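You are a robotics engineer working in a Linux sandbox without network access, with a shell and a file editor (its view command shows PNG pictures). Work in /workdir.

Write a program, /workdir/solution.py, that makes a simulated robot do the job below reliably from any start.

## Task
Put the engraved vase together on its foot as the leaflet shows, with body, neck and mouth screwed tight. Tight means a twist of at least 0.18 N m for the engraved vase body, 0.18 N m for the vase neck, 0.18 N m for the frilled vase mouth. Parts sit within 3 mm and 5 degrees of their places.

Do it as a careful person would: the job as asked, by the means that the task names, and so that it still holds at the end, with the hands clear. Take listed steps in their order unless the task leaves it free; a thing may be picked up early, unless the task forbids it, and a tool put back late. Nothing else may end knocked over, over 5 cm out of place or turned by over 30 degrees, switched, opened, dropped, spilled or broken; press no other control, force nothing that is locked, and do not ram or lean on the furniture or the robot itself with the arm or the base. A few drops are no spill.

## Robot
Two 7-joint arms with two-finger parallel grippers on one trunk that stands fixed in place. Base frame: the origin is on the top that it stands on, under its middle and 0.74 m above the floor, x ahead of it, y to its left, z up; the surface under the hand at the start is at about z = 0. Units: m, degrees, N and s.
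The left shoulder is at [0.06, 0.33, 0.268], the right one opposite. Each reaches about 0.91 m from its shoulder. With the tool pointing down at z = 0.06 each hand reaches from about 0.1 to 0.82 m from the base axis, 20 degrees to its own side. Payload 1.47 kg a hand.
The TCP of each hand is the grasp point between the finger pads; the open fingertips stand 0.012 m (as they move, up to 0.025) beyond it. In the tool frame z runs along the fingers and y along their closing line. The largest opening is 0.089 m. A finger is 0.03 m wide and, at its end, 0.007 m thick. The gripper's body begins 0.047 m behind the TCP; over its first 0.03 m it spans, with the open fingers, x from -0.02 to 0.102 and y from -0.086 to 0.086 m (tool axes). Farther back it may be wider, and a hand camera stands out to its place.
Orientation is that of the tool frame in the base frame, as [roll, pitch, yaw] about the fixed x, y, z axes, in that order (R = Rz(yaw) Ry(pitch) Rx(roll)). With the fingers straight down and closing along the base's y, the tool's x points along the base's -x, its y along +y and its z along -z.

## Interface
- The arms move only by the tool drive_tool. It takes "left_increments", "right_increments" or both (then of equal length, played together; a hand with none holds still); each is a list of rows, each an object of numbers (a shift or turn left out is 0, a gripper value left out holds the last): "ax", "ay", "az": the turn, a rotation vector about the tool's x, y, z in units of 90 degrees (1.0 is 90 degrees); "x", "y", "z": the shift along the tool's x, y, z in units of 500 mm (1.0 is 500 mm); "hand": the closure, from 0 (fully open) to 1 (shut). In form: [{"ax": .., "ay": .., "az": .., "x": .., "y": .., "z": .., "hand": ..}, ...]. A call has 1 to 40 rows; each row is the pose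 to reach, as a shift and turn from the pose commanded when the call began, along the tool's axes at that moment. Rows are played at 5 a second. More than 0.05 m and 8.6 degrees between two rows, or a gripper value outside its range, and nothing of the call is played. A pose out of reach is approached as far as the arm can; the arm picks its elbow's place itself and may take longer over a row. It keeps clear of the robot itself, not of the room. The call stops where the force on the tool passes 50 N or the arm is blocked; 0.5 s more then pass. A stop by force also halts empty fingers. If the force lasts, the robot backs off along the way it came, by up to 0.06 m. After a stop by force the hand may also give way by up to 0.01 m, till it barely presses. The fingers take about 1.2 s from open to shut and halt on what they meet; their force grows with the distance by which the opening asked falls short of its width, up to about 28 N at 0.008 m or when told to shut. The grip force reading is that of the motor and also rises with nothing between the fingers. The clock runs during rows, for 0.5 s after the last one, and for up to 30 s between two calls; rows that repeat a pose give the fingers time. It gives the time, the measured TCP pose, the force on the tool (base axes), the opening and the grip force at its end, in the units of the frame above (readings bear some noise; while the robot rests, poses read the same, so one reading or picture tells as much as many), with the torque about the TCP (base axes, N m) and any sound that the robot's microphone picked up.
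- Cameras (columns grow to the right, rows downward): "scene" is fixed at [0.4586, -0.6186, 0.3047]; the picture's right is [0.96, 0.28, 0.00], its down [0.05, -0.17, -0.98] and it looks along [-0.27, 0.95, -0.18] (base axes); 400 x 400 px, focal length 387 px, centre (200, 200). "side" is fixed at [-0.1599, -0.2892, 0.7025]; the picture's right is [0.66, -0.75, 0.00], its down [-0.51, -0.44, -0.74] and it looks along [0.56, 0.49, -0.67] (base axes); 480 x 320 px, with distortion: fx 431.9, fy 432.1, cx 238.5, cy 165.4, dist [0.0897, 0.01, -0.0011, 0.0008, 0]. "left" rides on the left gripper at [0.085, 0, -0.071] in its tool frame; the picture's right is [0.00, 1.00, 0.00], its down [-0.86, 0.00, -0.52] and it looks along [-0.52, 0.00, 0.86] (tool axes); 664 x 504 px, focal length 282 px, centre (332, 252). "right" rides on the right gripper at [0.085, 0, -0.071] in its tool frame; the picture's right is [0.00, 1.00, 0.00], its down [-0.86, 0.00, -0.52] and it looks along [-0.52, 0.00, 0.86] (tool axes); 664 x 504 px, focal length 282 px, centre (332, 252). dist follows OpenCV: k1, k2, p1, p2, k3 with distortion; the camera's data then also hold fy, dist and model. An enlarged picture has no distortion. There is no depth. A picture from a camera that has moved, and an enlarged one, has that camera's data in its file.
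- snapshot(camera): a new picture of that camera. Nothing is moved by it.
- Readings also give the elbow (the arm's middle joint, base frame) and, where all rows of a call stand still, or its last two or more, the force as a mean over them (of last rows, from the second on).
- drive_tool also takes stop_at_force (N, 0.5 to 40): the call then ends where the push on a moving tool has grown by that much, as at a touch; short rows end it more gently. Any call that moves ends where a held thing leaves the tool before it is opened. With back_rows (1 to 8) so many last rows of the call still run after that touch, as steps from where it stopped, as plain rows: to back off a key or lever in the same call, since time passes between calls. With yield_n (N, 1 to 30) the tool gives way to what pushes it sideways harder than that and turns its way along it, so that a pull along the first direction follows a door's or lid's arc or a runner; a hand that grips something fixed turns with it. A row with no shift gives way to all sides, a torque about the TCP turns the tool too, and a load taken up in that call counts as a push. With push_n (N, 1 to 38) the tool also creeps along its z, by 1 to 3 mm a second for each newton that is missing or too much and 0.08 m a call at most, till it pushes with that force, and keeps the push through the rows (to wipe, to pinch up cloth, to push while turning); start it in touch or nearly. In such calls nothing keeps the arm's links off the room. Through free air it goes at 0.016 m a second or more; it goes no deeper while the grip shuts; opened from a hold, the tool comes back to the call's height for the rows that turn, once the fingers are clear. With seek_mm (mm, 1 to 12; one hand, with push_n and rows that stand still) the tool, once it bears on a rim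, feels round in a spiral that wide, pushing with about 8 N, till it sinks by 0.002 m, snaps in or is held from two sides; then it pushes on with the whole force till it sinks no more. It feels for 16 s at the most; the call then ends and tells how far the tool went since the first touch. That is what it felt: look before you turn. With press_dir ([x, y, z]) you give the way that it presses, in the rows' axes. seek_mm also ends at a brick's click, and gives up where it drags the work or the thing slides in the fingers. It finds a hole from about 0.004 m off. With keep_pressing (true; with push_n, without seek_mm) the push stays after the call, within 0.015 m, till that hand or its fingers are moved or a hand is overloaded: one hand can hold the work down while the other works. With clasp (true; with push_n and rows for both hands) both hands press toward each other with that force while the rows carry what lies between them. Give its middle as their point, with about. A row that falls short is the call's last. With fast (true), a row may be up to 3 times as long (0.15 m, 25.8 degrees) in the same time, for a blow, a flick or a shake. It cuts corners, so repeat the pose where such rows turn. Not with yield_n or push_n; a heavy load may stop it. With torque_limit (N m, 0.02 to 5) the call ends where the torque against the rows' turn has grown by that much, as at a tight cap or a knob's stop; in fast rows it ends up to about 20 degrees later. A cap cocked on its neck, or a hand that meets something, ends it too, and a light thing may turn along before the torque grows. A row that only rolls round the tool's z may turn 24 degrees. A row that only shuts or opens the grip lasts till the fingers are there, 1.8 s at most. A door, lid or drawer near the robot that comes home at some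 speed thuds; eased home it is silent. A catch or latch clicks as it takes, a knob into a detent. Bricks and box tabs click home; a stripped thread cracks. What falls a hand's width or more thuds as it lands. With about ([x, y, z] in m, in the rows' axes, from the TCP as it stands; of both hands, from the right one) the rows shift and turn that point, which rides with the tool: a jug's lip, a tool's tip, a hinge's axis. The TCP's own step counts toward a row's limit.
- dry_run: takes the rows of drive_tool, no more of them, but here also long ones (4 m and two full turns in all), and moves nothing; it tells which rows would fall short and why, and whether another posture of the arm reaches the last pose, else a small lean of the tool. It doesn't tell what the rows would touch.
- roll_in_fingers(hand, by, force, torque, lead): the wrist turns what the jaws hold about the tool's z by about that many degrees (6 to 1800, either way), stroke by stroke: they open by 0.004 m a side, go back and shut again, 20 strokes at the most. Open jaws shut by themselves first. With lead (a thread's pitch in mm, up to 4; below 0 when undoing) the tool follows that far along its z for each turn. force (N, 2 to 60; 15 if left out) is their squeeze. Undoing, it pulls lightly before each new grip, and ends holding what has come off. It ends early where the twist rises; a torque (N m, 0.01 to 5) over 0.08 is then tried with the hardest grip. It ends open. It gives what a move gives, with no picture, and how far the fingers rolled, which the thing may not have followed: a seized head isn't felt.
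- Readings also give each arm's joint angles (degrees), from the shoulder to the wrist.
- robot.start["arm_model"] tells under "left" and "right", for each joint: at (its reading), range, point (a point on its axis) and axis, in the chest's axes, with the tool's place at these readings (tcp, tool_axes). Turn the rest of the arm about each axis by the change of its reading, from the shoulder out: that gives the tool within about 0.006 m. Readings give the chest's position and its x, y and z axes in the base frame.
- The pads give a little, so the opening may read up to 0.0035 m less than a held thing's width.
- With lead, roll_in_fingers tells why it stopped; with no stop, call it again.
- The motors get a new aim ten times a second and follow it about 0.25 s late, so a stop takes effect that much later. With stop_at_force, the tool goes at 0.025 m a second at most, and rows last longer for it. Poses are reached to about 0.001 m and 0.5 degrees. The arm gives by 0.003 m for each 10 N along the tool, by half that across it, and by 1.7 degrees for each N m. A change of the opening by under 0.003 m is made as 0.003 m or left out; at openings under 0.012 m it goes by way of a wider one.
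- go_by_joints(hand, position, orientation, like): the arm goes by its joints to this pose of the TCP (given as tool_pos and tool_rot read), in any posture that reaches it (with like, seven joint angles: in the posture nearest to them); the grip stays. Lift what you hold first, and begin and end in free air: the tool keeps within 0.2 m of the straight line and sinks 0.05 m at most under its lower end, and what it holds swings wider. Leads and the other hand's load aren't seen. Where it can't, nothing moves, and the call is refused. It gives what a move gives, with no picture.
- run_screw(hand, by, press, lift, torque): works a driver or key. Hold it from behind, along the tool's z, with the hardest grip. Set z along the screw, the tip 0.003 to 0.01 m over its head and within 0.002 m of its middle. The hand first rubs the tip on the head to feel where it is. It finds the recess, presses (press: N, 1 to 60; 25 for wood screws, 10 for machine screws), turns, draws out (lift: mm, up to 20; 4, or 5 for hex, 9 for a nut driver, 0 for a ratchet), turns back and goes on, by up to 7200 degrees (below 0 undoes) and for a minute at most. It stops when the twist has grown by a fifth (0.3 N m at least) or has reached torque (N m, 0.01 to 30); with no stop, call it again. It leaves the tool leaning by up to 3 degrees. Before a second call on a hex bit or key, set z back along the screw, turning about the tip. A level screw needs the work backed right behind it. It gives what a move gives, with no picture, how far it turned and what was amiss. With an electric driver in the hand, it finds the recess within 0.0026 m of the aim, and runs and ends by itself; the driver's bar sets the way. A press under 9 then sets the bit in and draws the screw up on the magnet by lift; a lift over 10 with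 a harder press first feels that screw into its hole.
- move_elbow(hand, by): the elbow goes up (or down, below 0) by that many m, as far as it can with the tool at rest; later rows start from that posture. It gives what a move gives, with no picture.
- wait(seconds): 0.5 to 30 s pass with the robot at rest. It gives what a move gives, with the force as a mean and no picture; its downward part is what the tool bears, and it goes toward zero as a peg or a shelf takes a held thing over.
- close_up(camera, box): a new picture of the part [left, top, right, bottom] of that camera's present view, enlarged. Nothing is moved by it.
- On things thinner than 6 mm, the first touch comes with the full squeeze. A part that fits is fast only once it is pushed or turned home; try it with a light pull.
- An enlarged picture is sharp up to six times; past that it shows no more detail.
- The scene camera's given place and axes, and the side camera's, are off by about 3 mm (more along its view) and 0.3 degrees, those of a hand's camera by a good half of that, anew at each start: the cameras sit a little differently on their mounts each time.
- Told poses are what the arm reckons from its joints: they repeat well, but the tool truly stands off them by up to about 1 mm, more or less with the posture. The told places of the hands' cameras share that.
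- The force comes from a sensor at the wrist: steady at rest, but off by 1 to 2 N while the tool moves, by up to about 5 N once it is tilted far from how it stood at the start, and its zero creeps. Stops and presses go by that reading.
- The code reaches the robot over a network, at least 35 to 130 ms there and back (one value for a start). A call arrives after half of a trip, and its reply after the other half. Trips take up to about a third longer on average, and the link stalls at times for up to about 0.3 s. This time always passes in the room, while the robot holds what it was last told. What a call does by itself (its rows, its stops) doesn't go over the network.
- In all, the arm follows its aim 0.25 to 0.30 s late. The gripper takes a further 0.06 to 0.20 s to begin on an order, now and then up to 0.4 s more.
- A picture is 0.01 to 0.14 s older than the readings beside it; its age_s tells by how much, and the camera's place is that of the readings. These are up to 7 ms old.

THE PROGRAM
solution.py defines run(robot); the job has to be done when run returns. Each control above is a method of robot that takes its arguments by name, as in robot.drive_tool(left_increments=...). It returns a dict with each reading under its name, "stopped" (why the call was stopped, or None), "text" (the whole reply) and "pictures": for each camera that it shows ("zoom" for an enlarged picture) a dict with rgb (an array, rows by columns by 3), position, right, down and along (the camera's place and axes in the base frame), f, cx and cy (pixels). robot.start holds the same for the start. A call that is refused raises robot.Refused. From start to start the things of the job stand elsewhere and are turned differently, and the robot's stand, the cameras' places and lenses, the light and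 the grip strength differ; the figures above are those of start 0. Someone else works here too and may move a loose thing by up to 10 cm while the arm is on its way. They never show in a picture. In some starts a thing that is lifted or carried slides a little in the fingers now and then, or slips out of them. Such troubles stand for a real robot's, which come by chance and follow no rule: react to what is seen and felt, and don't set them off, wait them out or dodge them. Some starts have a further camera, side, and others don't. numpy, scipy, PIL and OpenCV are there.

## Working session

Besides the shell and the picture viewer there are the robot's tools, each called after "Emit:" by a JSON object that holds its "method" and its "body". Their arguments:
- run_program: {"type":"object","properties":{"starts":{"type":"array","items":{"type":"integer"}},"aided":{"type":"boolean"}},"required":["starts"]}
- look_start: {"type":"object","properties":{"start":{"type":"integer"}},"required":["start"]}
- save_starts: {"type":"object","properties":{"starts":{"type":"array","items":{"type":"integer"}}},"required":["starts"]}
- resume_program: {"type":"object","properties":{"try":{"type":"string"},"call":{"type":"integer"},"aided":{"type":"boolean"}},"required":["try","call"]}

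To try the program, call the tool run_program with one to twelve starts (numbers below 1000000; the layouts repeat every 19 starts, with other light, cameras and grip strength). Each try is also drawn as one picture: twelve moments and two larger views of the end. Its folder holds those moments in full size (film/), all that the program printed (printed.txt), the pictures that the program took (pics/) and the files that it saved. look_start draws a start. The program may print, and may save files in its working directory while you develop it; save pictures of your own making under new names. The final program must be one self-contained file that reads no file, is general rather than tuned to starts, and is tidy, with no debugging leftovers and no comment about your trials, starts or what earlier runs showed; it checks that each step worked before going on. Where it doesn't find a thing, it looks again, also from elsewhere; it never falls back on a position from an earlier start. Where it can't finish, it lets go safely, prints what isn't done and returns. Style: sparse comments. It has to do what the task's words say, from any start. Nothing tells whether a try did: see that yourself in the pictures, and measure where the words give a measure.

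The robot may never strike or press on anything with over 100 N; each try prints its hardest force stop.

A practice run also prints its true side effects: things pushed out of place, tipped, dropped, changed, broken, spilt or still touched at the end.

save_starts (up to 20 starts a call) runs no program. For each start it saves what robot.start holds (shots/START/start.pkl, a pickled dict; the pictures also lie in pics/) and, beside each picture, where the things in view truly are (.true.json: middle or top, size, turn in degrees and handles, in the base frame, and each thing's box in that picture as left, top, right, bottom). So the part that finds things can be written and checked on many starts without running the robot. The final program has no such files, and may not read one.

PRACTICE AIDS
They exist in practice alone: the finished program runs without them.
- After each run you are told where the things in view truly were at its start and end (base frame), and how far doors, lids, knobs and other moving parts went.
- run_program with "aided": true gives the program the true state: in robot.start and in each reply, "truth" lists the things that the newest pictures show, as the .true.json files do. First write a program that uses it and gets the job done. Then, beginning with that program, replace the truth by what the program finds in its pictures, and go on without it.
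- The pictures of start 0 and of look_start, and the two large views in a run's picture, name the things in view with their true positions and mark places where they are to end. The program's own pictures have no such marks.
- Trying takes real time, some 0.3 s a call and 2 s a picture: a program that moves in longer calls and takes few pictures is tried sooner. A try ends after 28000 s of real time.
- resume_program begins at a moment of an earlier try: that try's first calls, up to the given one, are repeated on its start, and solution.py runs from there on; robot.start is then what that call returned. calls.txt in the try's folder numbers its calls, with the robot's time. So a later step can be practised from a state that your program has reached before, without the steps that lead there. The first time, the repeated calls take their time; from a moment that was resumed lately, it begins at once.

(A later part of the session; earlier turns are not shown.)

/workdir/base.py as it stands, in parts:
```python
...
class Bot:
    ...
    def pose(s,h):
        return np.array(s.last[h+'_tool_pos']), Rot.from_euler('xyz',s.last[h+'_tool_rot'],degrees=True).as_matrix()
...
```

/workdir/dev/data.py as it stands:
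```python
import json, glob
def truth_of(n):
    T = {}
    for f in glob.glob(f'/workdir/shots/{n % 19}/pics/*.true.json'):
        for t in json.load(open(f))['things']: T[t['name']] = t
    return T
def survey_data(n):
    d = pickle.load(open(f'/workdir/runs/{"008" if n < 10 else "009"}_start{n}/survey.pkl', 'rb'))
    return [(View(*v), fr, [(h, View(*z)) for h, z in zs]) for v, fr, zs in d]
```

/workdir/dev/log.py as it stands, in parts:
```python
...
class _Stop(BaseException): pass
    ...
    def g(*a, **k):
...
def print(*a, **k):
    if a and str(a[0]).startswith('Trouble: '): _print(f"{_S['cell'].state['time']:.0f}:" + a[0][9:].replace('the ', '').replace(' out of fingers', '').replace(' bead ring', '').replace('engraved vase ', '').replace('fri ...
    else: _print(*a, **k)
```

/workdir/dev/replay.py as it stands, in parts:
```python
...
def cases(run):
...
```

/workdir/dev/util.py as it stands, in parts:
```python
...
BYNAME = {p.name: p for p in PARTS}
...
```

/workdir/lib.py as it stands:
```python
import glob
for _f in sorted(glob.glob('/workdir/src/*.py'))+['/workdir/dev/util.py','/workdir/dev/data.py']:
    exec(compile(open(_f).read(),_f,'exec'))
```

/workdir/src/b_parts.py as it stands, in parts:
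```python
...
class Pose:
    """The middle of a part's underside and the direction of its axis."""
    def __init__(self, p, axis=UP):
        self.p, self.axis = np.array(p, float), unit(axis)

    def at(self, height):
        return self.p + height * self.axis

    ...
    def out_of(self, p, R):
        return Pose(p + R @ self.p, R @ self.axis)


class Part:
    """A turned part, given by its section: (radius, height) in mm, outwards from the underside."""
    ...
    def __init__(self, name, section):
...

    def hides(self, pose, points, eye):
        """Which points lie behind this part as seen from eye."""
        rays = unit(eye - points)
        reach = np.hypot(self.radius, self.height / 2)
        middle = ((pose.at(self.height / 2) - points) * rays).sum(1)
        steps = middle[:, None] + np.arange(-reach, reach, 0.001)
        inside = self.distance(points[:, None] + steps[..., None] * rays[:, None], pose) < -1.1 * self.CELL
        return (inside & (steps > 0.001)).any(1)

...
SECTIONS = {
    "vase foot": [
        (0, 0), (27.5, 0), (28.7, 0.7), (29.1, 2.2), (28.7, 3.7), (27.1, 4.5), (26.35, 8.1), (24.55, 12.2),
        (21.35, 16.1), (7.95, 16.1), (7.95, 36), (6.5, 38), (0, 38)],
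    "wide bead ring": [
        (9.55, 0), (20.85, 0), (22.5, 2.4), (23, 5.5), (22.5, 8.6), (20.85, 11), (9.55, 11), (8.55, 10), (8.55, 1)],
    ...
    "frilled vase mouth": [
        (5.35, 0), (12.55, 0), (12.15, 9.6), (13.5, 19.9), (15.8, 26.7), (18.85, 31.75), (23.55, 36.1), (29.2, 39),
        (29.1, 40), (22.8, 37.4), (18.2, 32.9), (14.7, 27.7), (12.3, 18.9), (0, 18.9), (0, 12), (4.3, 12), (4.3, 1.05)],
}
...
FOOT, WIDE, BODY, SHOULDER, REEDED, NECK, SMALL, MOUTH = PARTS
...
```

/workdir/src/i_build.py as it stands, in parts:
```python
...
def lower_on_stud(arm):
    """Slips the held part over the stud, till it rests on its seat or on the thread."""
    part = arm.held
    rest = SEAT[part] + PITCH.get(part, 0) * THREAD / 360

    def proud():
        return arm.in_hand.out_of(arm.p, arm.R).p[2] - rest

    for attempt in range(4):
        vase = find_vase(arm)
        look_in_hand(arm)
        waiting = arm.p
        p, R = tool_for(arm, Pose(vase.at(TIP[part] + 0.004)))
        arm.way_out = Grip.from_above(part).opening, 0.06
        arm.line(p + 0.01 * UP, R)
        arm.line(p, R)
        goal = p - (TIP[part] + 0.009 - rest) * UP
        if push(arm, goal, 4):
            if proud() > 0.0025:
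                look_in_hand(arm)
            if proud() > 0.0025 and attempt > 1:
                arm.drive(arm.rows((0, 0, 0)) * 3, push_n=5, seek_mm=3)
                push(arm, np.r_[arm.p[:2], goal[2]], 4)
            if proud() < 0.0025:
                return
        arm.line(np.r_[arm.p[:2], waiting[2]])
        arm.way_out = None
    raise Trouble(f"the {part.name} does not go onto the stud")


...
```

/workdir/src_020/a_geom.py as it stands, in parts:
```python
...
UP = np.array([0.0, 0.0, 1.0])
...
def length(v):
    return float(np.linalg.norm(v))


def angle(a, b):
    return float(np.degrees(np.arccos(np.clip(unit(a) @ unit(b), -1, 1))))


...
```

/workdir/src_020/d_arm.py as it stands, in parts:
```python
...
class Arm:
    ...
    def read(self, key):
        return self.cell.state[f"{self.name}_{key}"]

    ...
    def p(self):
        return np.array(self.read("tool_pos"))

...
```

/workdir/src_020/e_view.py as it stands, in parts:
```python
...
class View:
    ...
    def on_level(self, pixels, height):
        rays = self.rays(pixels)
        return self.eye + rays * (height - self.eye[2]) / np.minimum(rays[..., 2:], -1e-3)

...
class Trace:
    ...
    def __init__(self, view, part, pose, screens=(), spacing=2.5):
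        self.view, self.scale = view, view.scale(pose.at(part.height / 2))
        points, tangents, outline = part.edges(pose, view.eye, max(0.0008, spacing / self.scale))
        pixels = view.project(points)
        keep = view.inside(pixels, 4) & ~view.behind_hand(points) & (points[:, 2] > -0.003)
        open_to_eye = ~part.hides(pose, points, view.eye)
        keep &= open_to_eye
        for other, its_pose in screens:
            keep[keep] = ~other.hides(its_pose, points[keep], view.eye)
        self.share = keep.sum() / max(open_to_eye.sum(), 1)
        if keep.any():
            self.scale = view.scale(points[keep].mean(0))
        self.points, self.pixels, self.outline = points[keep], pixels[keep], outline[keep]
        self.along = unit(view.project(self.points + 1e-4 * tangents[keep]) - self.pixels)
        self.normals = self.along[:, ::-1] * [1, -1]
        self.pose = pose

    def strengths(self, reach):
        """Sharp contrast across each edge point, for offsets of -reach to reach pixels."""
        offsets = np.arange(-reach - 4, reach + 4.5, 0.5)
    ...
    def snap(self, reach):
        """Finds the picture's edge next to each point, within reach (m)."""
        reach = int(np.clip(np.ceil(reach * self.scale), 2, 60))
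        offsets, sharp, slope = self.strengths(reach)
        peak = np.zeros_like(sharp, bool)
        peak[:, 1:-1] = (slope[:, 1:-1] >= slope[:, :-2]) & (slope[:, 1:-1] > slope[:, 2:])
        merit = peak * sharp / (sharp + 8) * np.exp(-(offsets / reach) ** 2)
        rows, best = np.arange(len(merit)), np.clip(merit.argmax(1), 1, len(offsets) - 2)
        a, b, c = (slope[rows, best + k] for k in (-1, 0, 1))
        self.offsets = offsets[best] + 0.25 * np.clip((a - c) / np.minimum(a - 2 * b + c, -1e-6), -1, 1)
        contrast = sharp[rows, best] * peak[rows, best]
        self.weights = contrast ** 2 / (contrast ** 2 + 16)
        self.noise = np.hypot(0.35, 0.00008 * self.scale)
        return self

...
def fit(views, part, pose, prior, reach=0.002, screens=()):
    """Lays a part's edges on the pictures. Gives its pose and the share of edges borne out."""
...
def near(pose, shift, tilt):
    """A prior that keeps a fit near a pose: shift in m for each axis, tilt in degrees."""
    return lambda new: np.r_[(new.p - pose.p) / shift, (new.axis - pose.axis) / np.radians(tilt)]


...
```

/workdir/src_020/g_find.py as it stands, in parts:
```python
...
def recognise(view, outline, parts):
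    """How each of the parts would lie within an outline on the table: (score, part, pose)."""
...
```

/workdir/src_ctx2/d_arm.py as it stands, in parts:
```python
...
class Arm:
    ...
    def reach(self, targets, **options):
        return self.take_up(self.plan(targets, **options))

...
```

```bash
cd /workdir && python3 - <<'E'
def sub(f,a,b):
    s=open(f).read(); assert s.count(a)==1,(f,a,s.count(a)); open(f,'w').write(s.replace(a,b))
sub('src/e_view.py','''        self.pose = pose

    def strengths''','''        self.pose = pose
        self.waves = self.scale * part.waviness(self.points, pose)

    def strengths''')
sub('src/e_view.py','''        reach = int(np.clip(np.ceil(reach * self.scale), 2, 60))
        offsets, sharp, slope = self.strengths(reach)
''','''        reach = np.clip(np.ceil(np.maximum(reach * self.scale, 2 * self.waves)), 2, 60)[:, None]
        offsets, sharp, slope = self.strengths(int(reach.max()))
''')
sub('src/e_view.py','self.noise = np.hypot(0.35, 0.00008 * self.scale)','self.noise = np.hypot(0.35, 0.00008 * self.scale + WV * self.waves)')
sub('src/b_parts.py','''    def hides(self, pose, points, eye):''','''    def waviness(self, points, pose):
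        """How far the frill's edges swing about the circles that stand for them."""
        radii = np.linalg.norm(np.cross(points - pose.p, pose.axis), axis=1)
        return 0.11 * np.maximum(radii - 0.019, 0) * (self is MOUTH)

    def hides(self, pose, points, eye):''')
E
echo "WV=0.4" > src/z_tmp.py
cat > /tmp/r7.py <<'E'
import sys; sys.path.insert(0,'/workdir/dev')
from replay import *
import lib
CS=[c for r in ('020_start0','020_start2','020_start4') for c in cases(r) if c['part'] is MOUTH]
base=SECTIONS['frilled vase mouth']
def setm(dr,dz,dr2=0,dz2=0):
    sec=[(r+dr,z+dz) if r>28 else (r+dr2,z+dz2) if r>22 else (r,z) for r,z in base]
    MOUTH.__init__(MOUTH.name,sec)
for wv,dr,dz in eval(sys.argv[1]):
    lib.WV=wv; setm(dr,dz,dr/2,dz/2); out=[]
    for c in CS:
        v=c['view']; t=np.array(c['truth'][0]); g=c['in_hand'].out_of(*v.tool); g=Pose(g.p+(t[2]-g.at(.02)[2])*UP,UP)
        R=[fit([v],MOUTH,s,near(s,0.004,5),0.003) for s in (Pose(g.p+d*g.axis,g.axis) for d in (-.004,-.002,0,.002,.004))]
        best=max(R,key=lambda r:r[1]); e=(best[0].at(.02)-t)*1000
        out.append(f"{best[1]:.2f}[{e[0]:+.1f} {e[1]:+.1f} {e[2]:+.1f} t{angle(best[0].axis,UP):.1f}] s{np.std([r[0].p[2] for r in R])*1000:.1f}")
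    print(wv,dr,dz,' '.join(out),flush=True)
E
(python3 /tmp/r7.py "[(0,0,0),(.4,0,0),(.4,-.7,0),(.4,0,-.7),(.4,-.7,-.7)]" > /tmp/o0 & python3 /tmp/r7.py "[(.25,-.7,-.7),(.4,-1.2,-.7),(.4,-.7,-1.4),(.4,-1.2,0),(.4,-1.2,-1.4)]" >/tmp/o1; wait; cat /tmp/o0 /tmp/o1)
```

```text
0 0 0 0.42[-0.1 -1.0 -1.5 t0.7] s0.4 0.38[+0.1 -0.4 +1.1 t1.1] s2.8 0.41[-0.0 -1.3 -1.1 t0.7] s0.4 0.44[-0.4 -0.4 -1.8 t0.5] s0.0 0.43[-0.2 -1.0 -2.0 t0.4] s0.2 0.42[+0.5 -0.4 -1.9 t0.7] s0.0 0.39[+0.7 -1.1 -1.7 t0.6] s0.1
0.4 0 0 0.75[+0.0 -1.0 -1.4 t0.4] s0.8 0.77[+0.1 -1.0 +0.5 t1.0] s3.4 0.77[-0.1 -1.0 -0.5 t0.2] s3.0 0.75[-0.2 -0.3 -1.5 t0.5] s0.0 0.77[+0.0 -0.5 -1.3 t0.3] s0.2 0.74[+0.6 -0.4 -2.0 t0.5] s0.0 0.74[+0.8 -1.1 -1.7 t0.6] s0.0
0.4 -0.7 0 0.78[+1.3 -0.4 +0.7 t0.3] s0.5 0.78[+0.3 -0.1 +2.0 t0.8] s4.6 0.79[+0.1 +0.1 +1.0 t0.3] s1.0 0.77[+1.1 +0.8 +1.1 t0.3] s0.7 0.77[+0.6 +0.8 +0.9 t0.4] s0.9 0.77[+0.9 +1.1 +0.4 t0.2] s0.3 0.75[+0.6 +0.2 +0.4 t0.3] s0.6
0.4 0 -0.7 0.73[+0.8 -0.6 -0.2 t0.1] s1.2 0.76[+0.2 -0.4 +1.5 t0.9] s3.8 0.76[+0.0 -0.2 +0.5 t0.1] s4.2 0.72[-0.0 -0.1 -1.1 t0.5] s0.1 0.74[+0.1 -0.4 -1.0 t0.3] s0.5 0.71[+0.6 -0.1 -1.4 t0.5] s0.4 0.72[+0.7 -0.7 -1.1 t0.5] s0.2
0.4 -0.7 -0.7 0.77[+1.6 -0.3 +1.2 t0.5] s0.8 0.79[+0.3 +0.2 +2.4 t0.9] s5.2 0.79[+0.2 +0.5 +1.7 t0.6] s2.2 0.77[+1.3 +1.0 +1.4 t0.4] s0.7 0.78[+0.8 +1.3 +1.7 t0.5] s0.7 0.76[+0.8 +1.4 +0.9 t0.4] s0.2 0.75[+0.5 +0.7 +1.2 t0.3] s0.3
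0.25 -0.7 -0.7 0.69[+1.5 -0.4 +1.0 t0.4] s0.2 0.70[+0.3 +0.2 +2.4 t0.8] s4.4 0.70[+0.2 +0.3 +1.4 t0.5] s1.0 0.70[+1.2 +0.9 +1.2 t0.3] s0.4 0.70[+0.8 +1.1 +1.5 t0.4] s0.3 0.68[+0.8 +1.2 +0.7 t0.4] s0.1 0.66[+0.5 +0.5 +0.9 t0.2] s0.1
0.4 -1.2 -0.7 0.77[+2.4 -0.0 +2.5 t0.8] s0.8 0.79[+0.5 +1.1 +3.8 t0.7] s5.3 0.79[+0.3 +1.3 +2.8 t0.8] s1.7 0.78[+2.0 +1.5 +2.8 t0.8] s1.4 0.77[+1.1 +1.9 +2.7 t0.8] s1.0 0.77[+1.0 +2.2 +2.2 t0.7] s0.2 0.75[+0.3 +1.5 +2.5 t0.6] s1.0
0.4 -0.7 -1.4 0.74[+2.0 -0.2 +1.8 t0.6] s1.8 0.76[+0.4 +0.9 +3.5 t0.5] s5.3 0.76[+0.3 +0.9 +2.3 t0.7] s4.1 0.75[+1.5 +1.1 +1.8 t0.5] s1.4 0.76[+0.9 +1.4 +1.9 t0.5] s1.4 0.73[+0.9 +1.7 +1.4 t0.5] s1.0 0.73[+0.3 +1.1 +1.8 t0.3] s1.4
0.4 -1.2 0 0.76[+2.3 -0.1 +2.2 t0.7] s0.7 0.77[+0.4 +0.8 +3.3 t0.6] s5.1 0.77[+0.2 +1.1 +2.5 t0.7] s1.5 0.76[+1.9 +1.4 +2.5 t0.7] s0.9 0.74[+1.0 +1.7 +2.3 t0.8] s1.1 0.75[+1.0 +2.0 +1.9 t0.6] s0.4 0.74[+0.4 +1.3 +2.1 t0.5] s0.6
0.4 -1.2 -1.4 0.75[+2.6 +0.0 +2.7 t0.8] s1.5 0.77[+0.5 +1.2 +4.0 t0.8] s5.8 0.77[+0.4 +1.5 +3.1 t0.9] s2.1 0.77[+2.1 +1.6 +2.9 t0.8] s1.8 0.77[+1.1 +2.0 +2.9 t0.9] s1.8 0.75[+1.0 +2.4 +2.5 t0.8] s0.6 0.74[+0.2 +1.8 +2.9 t0.6] s1.4
```

```bash
cd /workdir && sed -i 's/(23.55, 36.1), (29.2, 39),/(23.35, 36.1), (28.8, 39),/; s/(29.1, 40), (22.8, 37.4)/(28.7, 40), (22.6, 37.4)/' src/b_parts.py && cat > /tmp/s1.py <<'E'
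import sys; sys.path.insert(0,'/workdir')
from lib import *
import lib
lib.WV=float(sys.argv[1])
if lib.WV==0: Part.waviness=lambda s,p,q: np.zeros(len(p))
T_,F_=[],[]
for n in range(19):
    T=truth_of(n)
    for k,(v,fr,zs) in enumerate(survey_data(n)):
        for h,z in zs:
            r=recognise(z,v.on_level(h,0.01),[MOUTH])
            for sc,part,pose in r:
                ok=length(pose.at(.02)[:2]-T[MOUTH.name]['centre'][:2])<0.008 and pose.axis[2]>.9
                near_=min(BYNAME,key=lambda nm:length(pose.at(.02)[:2]-T[nm]['centre'][:2]))
                (T_ if ok else F_).append((round(sc,2),n,k,near_[-8:],round(angle(pose.axis,UP))))
print(sys.argv[1],'true',[t[0] for t in sorted(T_)]); print('false',sorted(F_)[::-1][:14])
E
(timeout 560 python3 /tmp/s1.py 0 > /tmp/o0 & timeout 560 python3 /tmp/s1.py 0.3 >/tmp/o1; wait; cat /tmp/o0 /tmp/o1)
```

```text
0 true [0.34, 0.38, 0.42, 0.42, 0.43, 0.44, 0.45, 0.45, 0.46, 0.46, 0.46, 0.46, 0.47, 0.48, 0.49, 0.49, 0.51, 0.52, 0.52, 0.53, 0.53, 0.53, 0.55, 0.55, 0.56, 0.56, 0.57, 0.57, 0.58, 0.59, 0.59, 0.6, 0.61, 0.61, 0.62, 0.62, 0.64, 0.65]
false [(0.53, 5, 0, 'ase body', 67), (0.52, 13, 0, 'ase body', 68), (0.45, 18, 1, 'shoulder', 67), (0.44, 4, 0, 'ase body', 67), (0.39, 11, 1, 'shoulder', 67), (0.39, 5, 1, 'shoulder', 67), (0.36, 17, 0, 'shoulder', 0), (0.36, 5, 0, 'shoulder', 0), (0.36, 4, 1, 'shoulder', 67), (0.35, 14, 1, 'shoulder', 67), (0.35, 1, 1, 'shoulder', 67), (0.34, 17, 1, 'shoulder', 67), (0.34, 0, 1, 'shoulder', 0), (0.33, 15, 1, 'se mouth', 67)]
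0.3 true [0.61, 0.64, 0.66, 0.66, 0.67, 0.69, 0.69, 0.7, 0.7, 0.71, 0.71, 0.72, 0.73, 0.73, 0.73, 0.74, 0.74, 0.74, 0.76, 0.76, 0.77, 0.77, 0.78, 0.79, 0.79, 0.79, 0.8, 0.8, 0.81, 0.81, 0.81, 0.82, 0.82, 0.82, 0.83, 0.84, 0.84, 0.84]
false [(0.66, 18, 1, 'shoulder', 67), (0.58, 11, 1, 'shoulder', 67), (0.58, 5, 1, 'shoulder', 67), (0.57, 13, 0, 'ase body', 67), (0.57, 5, 0, 'ase body', 67), (0.57, 3, 1, 'shoulder', 0), (0.56, 4, 1, 'shoulder', 67), (0.55, 5, 0, 'shoulder', 0), (0.54, 14, 1, 'shoulder', 67), (0.54, 10, 1, 'shoulder', 0), (0.53, 4, 0, 'ase body', 67), (0.53, 1, 1, 'shoulder', 67), (0.52, 1, 0, 'shoulder', 0), (0.52, 0, 1, 'shoulder', 0)]
```

```bash
cd /workdir && rm src/z_tmp.py && cp src_020/e_view.py src/e_view.py && python3 - <<'E'
def sub(f,a,b):
    s=open(f).read(); assert s.count(a)==1,(f,a,s.count(a)); open(f,'w').write(s.replace(a,b))
sub('src/b_parts.py','''    def waviness(self, points, pose):
        """How far the frill's edges swing about the circles that stand for them."""
        radii = np.linalg.norm(np.cross(points - pose.p, pose.axis), axis=1)
        return 0.11 * np.maximum(radii - 0.019, 0) * (self is MOUTH)

''','')
s=open('src/i_build.py').read().replace('proud() > 0.0025','proud() > 0.0033').replace('proud() < 0.0025','proud() < 0.0033'); open('src/i_build.py','w').write(s)
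E
sed -i 's/^import lib$//; s/lib.WV=wv; //' /tmp/r7.py; python3 /tmp/r7.py "[(0,0,0),(0,-.3,0),(0,0,-.4)]"; ./build.sh dev/util.py dev/log.py
```

```text
0 0 0 0.46[+0.3 -0.8 -1.1 t0.5] s0.0 0.43[+0.1 -1.2 +0.0 t1.1] s3.6 0.46[-0.1 -1.1 -0.8 t0.5] s0.2 0.46[+0.2 +0.1 -0.9 t0.5] s0.1 0.47[+0.1 -0.3 -1.1 t0.3] s0.6 0.43[+0.6 -0.1 -1.6 t0.3] s0.0 0.44[+0.7 -0.8 -1.3 t0.8] s0.0
0 -0.3 0 0.44[+1.0 -0.5 -0.1 t0.4] s0.2 0.46[+0.1 +0.6 +3.0 t0.2] s4.0 0.45[+0.0 -0.3 +0.2 t0.3] s0.2 0.41[+0.8 +0.6 +0.1 t0.2] s0.2 0.41[+0.5 +0.5 +0.4 t0.3] s0.4 0.44[+0.8 +0.5 -0.7 t0.3] s0.1 0.42[+0.6 -0.2 -0.4 t0.7] s0.2
0 0 -0.4 0.45[+0.5 -0.8 -0.7 t0.4] s0.0 0.45[+0.1 -1.0 +0.5 t1.2] s3.7 0.45[-0.0 -0.8 -0.4 t0.4] s0.6 0.46[+0.3 +0.1 -0.6 t0.4] s0.1 0.46[+0.2 -0.1 -0.8 t0.4] s0.4 0.44[+0.7 +0.1 -1.1 t0.4] s0.0 0.44[+0.7 -0.6 -0.9 t0.4] s0.0
```

Emit:
{"method": "run_program", "body": {"starts": [1,3,5,6,7,8,9,10,11,12,13,14], "aided": true}}

```text
start 1: the program ran to its end; ended at 993 s after 626 calls; force stops 3, the hardest at 231 N; side effects: none; picture: runs/021_start1/film.png
truly, at the start (base frame, m): vase foot middle [0.387, 0.12, 0.019], turned 14.0 degrees; wide bead ring middle [0.37, -0.066, 0.006], turned -151.0 degrees; vase shoulder middle [0.478, -0.108, 0.013], turned -35.0 degrees; reeded bead ring middle [0.378, 0.271, 0.005], turned -56.0 degrees; small bead ring middle [0.346, -0.161, 0.006], turned 25.0 degrees; engraved vase body middle [0.233, 0.097, 0.025], turned 88.0 degrees; vase neck middle [0.201, -0.187, 0.013], turned 106.0 degrees; frilled vase mouth middle [0.475, 0.205, 0.02], turned -3.0 degrees; leaflet middle [0.668, 0.04, 0.133], turned -94.0 degrees
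truly, at the end (base frame, m): vase foot middle [0.395, 0.118, 0.019], turned -34.0 degrees; wide bead ring middle [0.395, 0.117, 0.022], turned -85.0 degrees; vase shoulder middle [0.395, 0.118, 0.149], turned 45.0 degrees; reeded bead ring middle [0.395, 0.117, 0.166], turned -16.0 degrees; small bead ring middle [0.396, 0.117, 0.203], turned -156.0 degrees; engraved vase body middle [0.395, 0.118, 0.105], turned 54.0 degrees; vase neck middle [0.395, 0.118, 0.195], turned 128.0 degrees; frilled vase mouth middle [0.395, 0.118, 0.229], turned 10.0 degrees; leaflet middle [0.668, 0.04, 0.133], turned -94.0 degrees
71:right arm stopped on its way: stopped (right hand): force on tool pass; 94:right arm stopped on its way: stopped (right hand): force on tool pass; 118:right arm stopped on its way: stopped (right hand): force on tool pass; 185:wide slipped; 204:fingers missed wide;  body twist 0.24;  neck twist 0.32; mouth twist 0.31; 993:no clear way for left arm; The vase is together and tight.
t 993.2

start 3: the program ran to its end; ended at 1144 s after 775 calls; force stops 30, the hardest at 668 N; side effects: none; picture: runs/021_start3/film.png
truly, at the start (base frame, m): vase foot middle [0.409, 0.109, 0.019], turned -137.0 degrees; wide bead ring middle [0.315, 0.236, 0.006], turned -95.0 degrees; vase shoulder middle [0.248, 0.319, 0.013], turned -127.0 degrees; reeded bead ring middle [0.404, 0.279, 0.005], turned -127.0 degrees; small bead ring middle [0.232, 0.111, 0.006], turned 19.0 degrees; engraved vase body middle [0.219, 0.461, 0.025], turned 51.0 degrees; vase neck middle [0.36, -0.015, 0.013], turned -9.0 degrees; frilled vase mouth middle [0.403, 0.423, 0.02], turned -175.0 degrees; leaflet middle [0.604, 0.274, 0.133], turned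 -88.0 degrees; polished show vase middle [0.655, 0.76, 0.201], turned -90.0 degrees
truly, at the end (base frame, m): vase foot middle [0.418, 0.105, 0.019], turned 151.0 degrees; wide bead ring middle [0.419, 0.105, 0.022], turned -68.0 degrees; vase shoulder middle [0.418, 0.105, 0.149], turned -30.0 degrees; reeded bead ring middle [0.418, 0.105, 0.166], turned -38.0 degrees; small bead ring middle [0.418, 0.104, 0.203], turned 75.0 degrees; engraved vase body middle [0.418, 0.105, 0.105], turned 99.0 degrees; vase neck middle [0.418, 0.105, 0.195], turned -156.0 degrees; frilled vase mouth middle [0.418, 0.105, 0.229], turned -121.0 degrees; polished show vase middle [0.655, 0.76, 0.201], turned -90.0 degrees
68:right arm stopped on its way: stopped (right hand): force on tool pass; 90:right arm stopped on its way: stopped (right hand): force on tool pass; 114:right arm stopped on its way: stopped (right hand): force on tool pass; 136:right arm stopped on its way: stopped (right hand): force on tool pass; 156:right arm stopped on its way: stopped (right hand): force on tool pass; 167:right arm stopped on its way: stopped (right hand): force on tool pass; 178:right arm stopped on its way: stopped (right hand): force on tool pass; 243:fingers missed wide; 308:right arm stopped on its way: stopped (right hand): force on tool pass; 329:right arm stopped on its way: stopped (right hand): force on tool pass; 352:right arm stopped on its way: stopped (right hand): force on tool pass;  body twist 0.33; 568:right arm stopped on its way: stopped (right hand): force on tool pass;  neck twist 0.26; mouth twist 0.31; The vase is together and tight.
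t 1143.6

start 5: the program ran to its end; ended at 875 s after 592 calls; force stops 0; side effects: none; picture: runs/021_start5/film.png
truly, at the start (base frame, m): vase foot middle [0.225, 0.126, 0.019], turned 45.0 degrees; wide bead ring middle [0.312, -0.007, 0.006], turned -159.0 degrees; vase shoulder middle [0.466, -0.069, 0.013], turned 63.0 degrees; reeded bead ring middle [0.338, 0.15, 0.005], turned -29.0 degrees; small bead ring middle [0.389, 0.224, 0.006], turned 73.0 degrees; engraved vase body middle [0.307, 0.31, 0.025], turned -173.0 degrees; vase neck middle [0.308, -0.167, 0.013], turned -33.0 degrees; frilled vase mouth middle [0.44, 0.44, 0.02], turned 149.0 degrees; leaflet middle [0.639, 0.053, 0.133], turned -90.0 degrees
truly, at the end (base frame, m): vase foot middle [0.224, 0.132, 0.019], turned -5.0 degrees; wide bead ring middle [0.224, 0.132, 0.022], turned -54.0 degrees; vase shoulder middle [0.224, 0.132, 0.149], turned 163.0 degrees; reeded bead ring middle [0.224, 0.132, 0.166], turned 29.0 degrees; small bead ring middle [0.224, 0.131, 0.203], turned 140.0 degrees; engraved vase body middle [0.224, 0.132, 0.105], turned 28.0 degrees; vase neck middle [0.224, 0.132, 0.195], turned -42.0 degrees; frilled vase mouth middle [0.224, 0.132, 0.229], turned -171.0 degrees
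96:reeded is not where it was;  body twist 0.3;  neck twist 0.31; mouth twist 0.29; The vase is together and tight.
t 875.3

start 6: the program ran to its end; ended at 929 s after 596 calls; force stops 0; side effects: none; picture: runs/021_start6/film.png
truly, at the start (base frame, m): vase foot middle [0.338, 0.171, 0.019], turned -10.0 degrees; wide bead ring middle [0.325, -0.079, 0.006], turned -51.0 degrees; vase shoulder middle [0.217, 0.047, 0.013], turned 103.0 degrees; reeded bead ring middle [0.395, 0.03, 0.005], turned 69.0 degrees; small bead ring middle [0.212, -0.164, 0.006], turned -45.0 degrees; engraved vase body middle [0.136, 0.15, 0.025], turned 110.0 degrees; vase neck middle [0.509, 0.152, 0.013], turned -4.0 degrees; frilled vase mouth middle [0.18, 0.261, 0.02], turned 118.0 degrees; polished show vase middle [0.705, 0.61, 0.201], turned -90.0 degrees; leaflet middle [0.656, 0.065, 0.133], turned -92.0 degrees
truly, at the end (base frame, m): vase foot middle [0.351, 0.179, 0.019], turned -70.0 degrees; wide bead ring middle [0.351, 0.18, 0.022], turned 58.0 degrees; vase shoulder middle [0.351, 0.179, 0.149], turned -139.0 degrees; reeded bead ring middle [0.351, 0.179, 0.166], turned 138.0 degrees; small bead ring middle [0.351, 0.18, 0.203], turned 51.0 degrees; engraved vase body middle [0.351, 0.179, 0.105], turned 176.0 degrees; vase neck middle [0.351, 0.179, 0.195], turned -95.0 degrees; frilled vase mouth middle [0.351, 0.179, 0.229], turned -89.0 degrees; polished show vase middle [0.705, 0.61, 0.201], turned -90.0 degrees
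 body twist 0.3;  neck twist 0.28; mouth twist 0.32; The vase is together and tight.
t 929.2

start 7: the program ran to its end; ended at 1600 s after 1154 calls; force stops 0; side effects: none; picture: runs/021_start7/film.png
truly, at the start (base frame, m): vase foot middle [0.302, 0.338, 0.019], turned 20.0 degrees; wide bead ring middle [0.212, 0.031, 0.006], turned -175.0 degrees; vase shoulder middle [0.373, 0.013, 0.013], turned -116.0 degrees; reeded bead ring middle [0.424, 0.413, 0.005], turned -61.0 degrees; small bead ring middle [0.367, 0.181, 0.006], turned -104.0 degrees; engraved vase body middle [0.13, 0.478, 0.025], turned -29.0 degrees; vase neck middle [0.26, -0.054, 0.013], turned 47.0 degrees; frilled vase mouth middle [0.443, 0.322, 0.02], turned -104.0 degrees; leaflet middle [0.632, 0.257, 0.133], turned -88.0 degrees; polished show vase middle [0.705, 0.76, 0.201], turned -90.0 degrees
truly, at the end (base frame, m): vase foot middle [0.27, 0.309, 0.029], turned 131.0 degrees; wide bead ring middle [0.268, 0.307, 0.029], turned -50.0 degrees; vase shoulder middle [0.17, 0.224, 0.029], turned -50.0 degrees; reeded bead ring middle [0.157, 0.213, 0.028], turned -50.0 degrees; small bead ring middle [0.095, 0.073, 0.006], turned 118.0 degrees; engraved vase body middle [0.204, 0.253, 0.029], turned 129.0 degrees; vase neck middle [0.136, 0.194, 0.029], turned -49.0 degrees; frilled vase mouth middle [0.391, 0.51, 0.02], turned 20.0 degrees; dented tin middle [0.325, -1.05, 0.024], turned -90.0 degrees
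 body twist 0.2; 418:body took a twist of only 0.20 N m;  body twist 0.19; 512:body took a twist of only 0.19 N m;  body twist 0.24;  neck twist 0.36; SOUND 1000.0 ['heard: thud']
1002:vase is not where it was; 1115:vase is not where it was; 1224:vase is not where it was; 1341:vase is not where it was; 1458:vase is not where it was; 1574:vase is not where it was; DEV LIMIT
t 1600.1

start 8: the program ran to its end; ended at 858 s after 576 calls; force stops 0; side effects: none; picture: runs/021_start8/film.png
truly, at the start (base frame, m): vase foot middle [0.441, -0.083, 0.019], turned -173.0 degrees; wide bead ring middle [0.361, -0.06, 0.006], turned -84.0 degrees; vase shoulder middle [0.408, -0.192, 0.013], turned 45.0 degrees; reeded bead ring middle [0.253, 0.086, 0.005], turned -127.0 degrees; small bead ring middle [0.354, 0.054, 0.006], turned 86.0 degrees; engraved vase body middle [0.271, 0.404, 0.025], turned -157.0 degrees; vase neck middle [0.248, -0.086, 0.013], turned -92.0 degrees; frilled vase mouth middle [0.287, 0.191, 0.02], turned 46.0 degrees; leaflet middle [0.608, 0.092, 0.133], turned -95.0 degrees; rouge can middle [0.645, -0.45, 0.021], turned -110.0 degrees
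truly, at the end (base frame, m): vase foot middle [0.451, -0.076, 0.019], turned 100.0 degrees; wide bead ring middle [0.451, -0.076, 0.022], turned -21.0 degrees; vase shoulder middle [0.451, -0.077, 0.149], turned -176.0 degrees; reeded bead ring middle [0.451, -0.076, 0.166], turned -33.0 degrees; small bead ring middle [0.451, -0.076, 0.203], turned -129.0 degrees; engraved vase body middle [0.451, -0.076, 0.105], turned -32.0 degrees; vase neck middle [0.451, -0.076, 0.195], turned -149.0 degrees; frilled vase mouth middle [0.451, -0.076, 0.229], turned 62.0 degrees; polished show vase middle [0.655, 0.66, 0.201], turned -90.0 degrees
 body twist 0.35;  neck twist 0.27; mouth twist 0.3; The vase is together and tight.
t 857.9

start 9: the program ran to its end; ended at 1605 s after 1059 calls; force stops 2, the hardest at 70 N; side effects: none; picture: runs/021_start9/film.png
truly, at the start (base frame, m): vase foot middle [0.408, 0.265, 0.019], turned -104.0 degrees; wide bead ring middle [0.321, 0.243, 0.006], turned -149.0 degrees; vase shoulder middle [0.403, -0.003, 0.013], turned 123.0 degrees; reeded bead ring middle [0.351, 0.346, 0.005], turned 49.0 degrees; small bead ring middle [0.238, 0.002, 0.006], turned -8.0 degrees; engraved vase body middle [0.347, 0.165, 0.025], turned -158.0 degrees; vase neck middle [0.431, 0.059, 0.013], turned -100.0 degrees; frilled vase mouth middle [0.213, 0.153, 0.02], turned -7.0 degrees; leaflet middle [0.649, 0.269, 0.133], turned -96.0 degrees; rouge can middle [0.695, -0.35, 0.021], turned -110.0 degrees
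truly, at the end (base frame, m): vase foot middle [0.447, 0.277, 0.029], turned -139.0 degrees; wide bead ring middle [0.445, 0.279, 0.029], turned -139.0 degrees; vase shoulder middle [0.361, 0.375, 0.029], turned -139.0 degrees; reeded bead ring middle [0.349, 0.387, 0.028], turned 41.0 degrees; small bead ring middle [0.283, 0.458, 0.006], turned -8.0 degrees; engraved vase body middle [0.39, 0.341, 0.029], turned 42.0 degrees; vase neck middle [0.33, 0.409, 0.029], turned 150.0 degrees; frilled vase mouth middle [0.405, 0.06, 0.02], turned 152.0 degrees; polished show vase middle [0.705, 0.76, 0.201], turned -90.0 degrees
104:vase is not where it was; 184:right arm stopped on its way: stopped (right hand): force on tool pass;  body twist 0.29;  neck twist 0.28; SOUND 793.5 ['heard: thud', 'stops so far: 2, the hardest at 70 N']
796:vase is not where it was; 903:vase is not where it was; 1009:vase is not where it was; 1128:vase is not where it was; 1234:vase is not where it was; 1343:vase is not where it was; 1453:vase is not where it was; 1572:vase is not where it was; DEV LIMIT
t 1605.1

start 10: the program ran to its end; ended at 904 s after 585 calls; force stops 3, the hardest at 84 N; side effects: none; picture: runs/021_start10/film.png
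truly, at the start (base frame, m): vase foot middle [0.168, 0.235, 0.019], turned -56.0 degrees; wide bead ring middle [0.442, 0.175, 0.006], turned 15.0 degrees; vase shoulder middle [0.389, 0.09, 0.013], turned -92.0 degrees; reeded bead ring middle [0.297, 0.27, 0.005], turned 64.0 degrees; small bead ring middle [0.249, 0.189, 0.006], turned -104.0 degrees; engraved vase body middle [0.455, 0.513, 0.025], turned -158.0 degrees; vase neck middle [0.339, 0.19, 0.013], turned -19.0 degrees; frilled vase mouth middle [0.264, 0.365, 0.02], turned -62.0 degrees; leaflet middle [0.614, 0.164, 0.133], turned -92.0 degrees; polished show vase middle [0.655, 0.76, 0.201], turned -90.0 degrees
truly, at the end (base frame, m): vase foot middle [0.233, 0.027, 0.019], turned -60.0 degrees; wide bead ring middle [0.233, 0.028, 0.022], turned 65.0 degrees; vase shoulder middle [0.233, 0.028, 0.149], turned 35.0 degrees; reeded bead ring middle [0.233, 0.027, 0.166], turned 131.0 degrees; small bead ring middle [0.232, 0.027, 0.203], turned 23.0 degrees; engraved vase body middle [0.233, 0.027, 0.105], turned 144.0 degrees; vase neck middle [0.233, 0.027, 0.195], turned 31.0 degrees; frilled vase mouth middle [0.233, 0.027, 0.229], turned 134.0 degrees; polished show vase middle [0.655, 0.76, 0.201], turned -90.0 degrees; dented tin middle [0.275, -1.05, 0.024], turned -90.0 degrees
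88:right arm stopped on its way: stopped (right hand): force on tool pass;  body twist 0.32;  neck twist 0.28; mouth twist 0.32; The vase is together and tight.
t 903.5

start 11: the program ran to its end; ended at 442 s after 287 calls; force stops 0; side effects: none; picture: runs/021_start11/film.png
truly, at the start (base frame, m): vase foot middle [0.237, 0.137, 0.019], turned 81.0 degrees; wide bead ring middle [0.421, -0.151, 0.006], turned -121.0 degrees; vase shoulder middle [0.246, -0.045, 0.013], turned -100.0 degrees; reeded bead ring middle [0.071, 0.187, 0.005], turned 2.0 degrees; small bead ring middle [0.401, -0.026, 0.006], turned 127.0 degrees; engraved vase body middle [0.281, 0.443, 0.025], turned 2.0 degrees; vase neck middle [0.388, 0.059, 0.013], turned -174.0 degrees; frilled vase mouth middle [0.416, 0.193, 0.02], turned -167.0 degrees; leaflet middle [0.576, 0.241, 0.133], turned -93.0 degrees
truly, at the end (base frame, m): vase foot middle [0.237, 0.137, 0.019], turned 81.0 degrees; wide bead ring middle [0.238, 0.137, 0.022], turned -4.0 degrees; vase shoulder middle [0.246, -0.045, 0.013], turned -100.0 degrees; reeded bead ring middle [0.071, 0.187, 0.005], turned 2.0 degrees; small bead ring middle [0.401, -0.026, 0.006], turned 127.0 degrees; engraved vase body middle [0.281, 0.443, 0.025], turned 2.0 degrees; vase neck middle [0.388, 0.059, 0.013], turned -174.0 degrees; frilled vase mouth middle [0.416, 0.193, 0.02], turned -167.0 degrees; polished show vase middle [0.655, 0.76, 0.201], turned -90.0 degrees; dented tin middle [0.275, -1.05, 0.024], turned -90.0 degrees
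80:wide is not where it was; 173:fingers met something on their way to body; 193:fingers met something on their way to body; 213:fingers met something on their way to body; 234:fingers met something on their way to body; 253:fingers met something on their way to body; 274:fingers met something on their way to body; 293:fingers met something on their way to body; 311:fingers met something on their way to body; 334:fingers met something on their way to body; 352:fingers met something on their way to body; 374:fingers met something on their way to body; 396:fingers met something on their way to body; 416:fingers met something on their way to body; 437:fingers met something on their way to body; Not done: put on the engraved vase body; screw the engraved vase body tight; put on the vase shoulder; put on the reeded bead ring; put on the vase neck; screw the vase neck tight; put on the small bead ring; put on the frilled vase mouth; screw the frilled vase mouth tight
t 442.4

start 12: the program ran to its end; ended at 843 s after 504 calls; force stops 2, the hardest at 108 N; side effects: none; picture: runs/021_start12/film.png
truly, at the start (base frame, m): vase foot middle [0.2, 0.045, 0.019], turned 77.0 degrees; wide bead ring middle [0.298, 0.096, 0.006], turned 100.0 degrees; vase shoulder middle [0.322, -0.176, 0.013], turned 93.0 degrees; reeded bead ring middle [0.371, 0.196, 0.005], turned 60.0 degrees; small bead ring middle [0.337, 0.005, 0.006], turned 101.0 degrees; engraved vase body middle [0.393, 0.384, 0.025], turned 29.0 degrees; vase neck middle [0.246, -0.059, 0.013], turned 59.0 degrees; frilled vase mouth middle [0.436, 0.096, 0.02], turned -20.0 degrees; leaflet middle [0.619, -0.063, 0.133], turned -88.0 degrees
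truly, at the end (base frame, m): vase foot middle [0.212, 0.013, 0.029], turned 58.0 degrees; wide bead ring middle [0.217, 0.01, 0.028], turned -122.0 degrees; vase shoulder middle [0.322, -0.176, 0.013], turned 93.0 degrees; reeded bead ring middle [0.439, 0.229, 0.005], turned 49.0 degrees; small bead ring middle [0.341, 0.013, 0.006], turned 106.0 degrees; engraved vase body middle [0.289, -0.034, 0.029], turned -128.0 degrees; vase neck middle [0.244, -0.058, 0.013], turned 106.0 degrees; frilled vase mouth middle [0.436, 0.096, 0.02], turned -20.0 degrees; polished show vase middle [0.705, 0.61, 0.201], turned -90.0 degrees
84:reeded is not where it was; 250:drive_tool was refused: row 1 steps farther than a row can; nothing mo; 302:right arm stopped on its way: stopped (right hand): force on tool pass; 376:right arm stopped on its way: stopped (right hand): force on tool pass; 420:body is not where it was; 457:fingers met something on their way to body; 498:fingers met something on their way to body; 539:fingers met something on their way to body; 576:fingers met something on their way to body; 620:fingers met something on their way to body; 660:fingers met something on their way to body; 708:fingers met something on their way to body; 749:fingers met something on their way to body; 791:fingers met something on their way to body; 835:fingers met something on their way to body; Not done: put on the engraved vase body; screw the engraved vase body tight; put on the vase shoulder; put on the reeded bead ring; put on the vase neck; screw the vase neck tight; put on the small bead ring; put on the frilled vase mouth; screw the frilled vase mouth tight
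t 843.1

start 13: the program ran to its end; ended at 1119 s after 745 calls; force stops 0; side effects: none; picture: runs/021_start13/film.png
truly, at the start (base frame, m): vase foot middle [0.138, -0.119, 0.019], turned -26.0 degrees; wide bead ring middle [0.42, -0.036, 0.006], turned -123.0 degrees; vase shoulder middle [0.432, 0.169, 0.013], turned -15.0 degrees; reeded bead ring middle [0.207, 0.101, 0.005], turned -81.0 degrees; small bead ring middle [0.335, -0.091, 0.006], turned -66.0 degrees; engraved vase body middle [0.287, 0.244, 0.025], turned 165.0 degrees; vase neck middle [0.305, -0.024, 0.013], turned -124.0 degrees; frilled vase mouth middle [0.364, 0.405, 0.02], turned 87.0 degrees; leaflet middle [0.614, 0.231, 0.133], turned -93.0 degrees; rouge can middle [0.645, -0.4, 0.021], turned -110.0 degrees
truly, at the end (base frame, m): vase foot middle [0.138, -0.111, 0.019], turned -67.0 degrees; wide bead ring middle [0.138, -0.111, 0.022], turned -69.0 degrees; vase shoulder middle [0.138, -0.111, 0.149], turned 72.0 degrees; reeded bead ring middle [0.137, -0.111, 0.166], turned -14.0 degrees; small bead ring middle [0.138, -0.111, 0.203], turned 21.0 degrees; engraved vase body middle [0.138, -0.111, 0.105], turned 11.0 degrees; vase neck middle [0.138, -0.111, 0.195], turned 170.0 degrees; frilled vase mouth middle [0.138, -0.111, 0.229], turned 50.0 degrees; polished show vase middle [0.655, 0.71, 0.201], turned -90.0 degrees
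94:reeded is not where it was; 258:drive_tool was refused: row 1 steps farther than a row can; nothing mo;  body twist 0.33;  neck twist 0.3; 855:small does not go onto stud; mouth twist 0.29; The vase is together and tight.
t 1118.9

start 14: the program ran to its end; ended at 449 s after 270 calls; force stops 3, the hardest at 77 N; side effects: none; picture: runs/021_start14/film.png
truly, at the start (base frame, m): vase foot middle [0.419, 0.276, 0.019], turned 94.0 degrees; wide bead ring middle [0.287, -0.128, 0.006], turned -101.0 degrees; vase shoulder middle [0.21, -0.181, 0.013], turned 179.0 degrees; reeded bead ring middle [0.417, 0.181, 0.005], turned -140.0 degrees; small bead ring middle [0.368, -0.317, 0.006], turned 14.0 degrees; engraved vase body middle [0.366, 0.389, 0.025], turned -2.0 degrees; vase neck middle [0.428, -0.192, 0.013], turned -145.0 degrees; frilled vase mouth middle [0.381, -0.06, 0.02], turned 70.0 degrees; leaflet middle [0.592, -0.038, 0.133], turned -96.0 degrees
truly, at the end (base frame, m): vase foot middle [0.419, 0.276, 0.019], turned 94.0 degrees; wide bead ring middle [0.419, 0.275, 0.022], turned 78.0 degrees; vase shoulder middle [0.21, -0.181, 0.013], turned 179.0 degrees; reeded bead ring middle [0.417, 0.181, 0.005], turned -140.0 degrees; small bead ring middle [0.368, -0.317, 0.006], turned 14.0 degrees; engraved vase body middle [0.366, 0.389, 0.025], turned -2.0 degrees; vase neck middle [0.428, -0.192, 0.013], turned -145.0 degrees; frilled vase mouth middle [0.381, -0.06, 0.02], turned 70.0 degrees; polished show vase middle [0.655, 0.56, 0.201], turned -90.0 degrees; rouge can middle [0.645, -0.55, 0.021], turned -110.0 degrees
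151:right arm stopped on its way: stopped (right hand): force on tool pass; 188:fingers met something on their way to body; 223:fingers met something on their way to body; 243:fingers met something on their way to body; 261:fingers met something on their way to body; 281:fingers met something on their way to body; 302:fingers met something on their way to body; 322:fingers met something on their way to body; 342:fingers met something on their way to body; 361:fingers met something on their way to body; 383:fingers met something on their way to body; 402:fingers met something on their way to body; 422:fingers met something on their way to body; 443:fingers met something on their way to body; Not done: put on the engraved vase body; screw the engraved vase body tight; put on the vase shoulder; put on the reeded bead ring; put on the vase neck; screw the vase neck tight; put on the small bead ring; put on the frilled vase mouth; screw the frilled vase mouth tight
t 449.4
```

```bash
cd /workdir; for n in 1 3 9 10 12 14; do echo "== $n"; grep -B2 -m2 "force on tool" runs/021_start$n/log.txt | cut -c1-330 | head -8; done
```

```text
== 1
== 3
== 9
== 10
== 12
== 14
```

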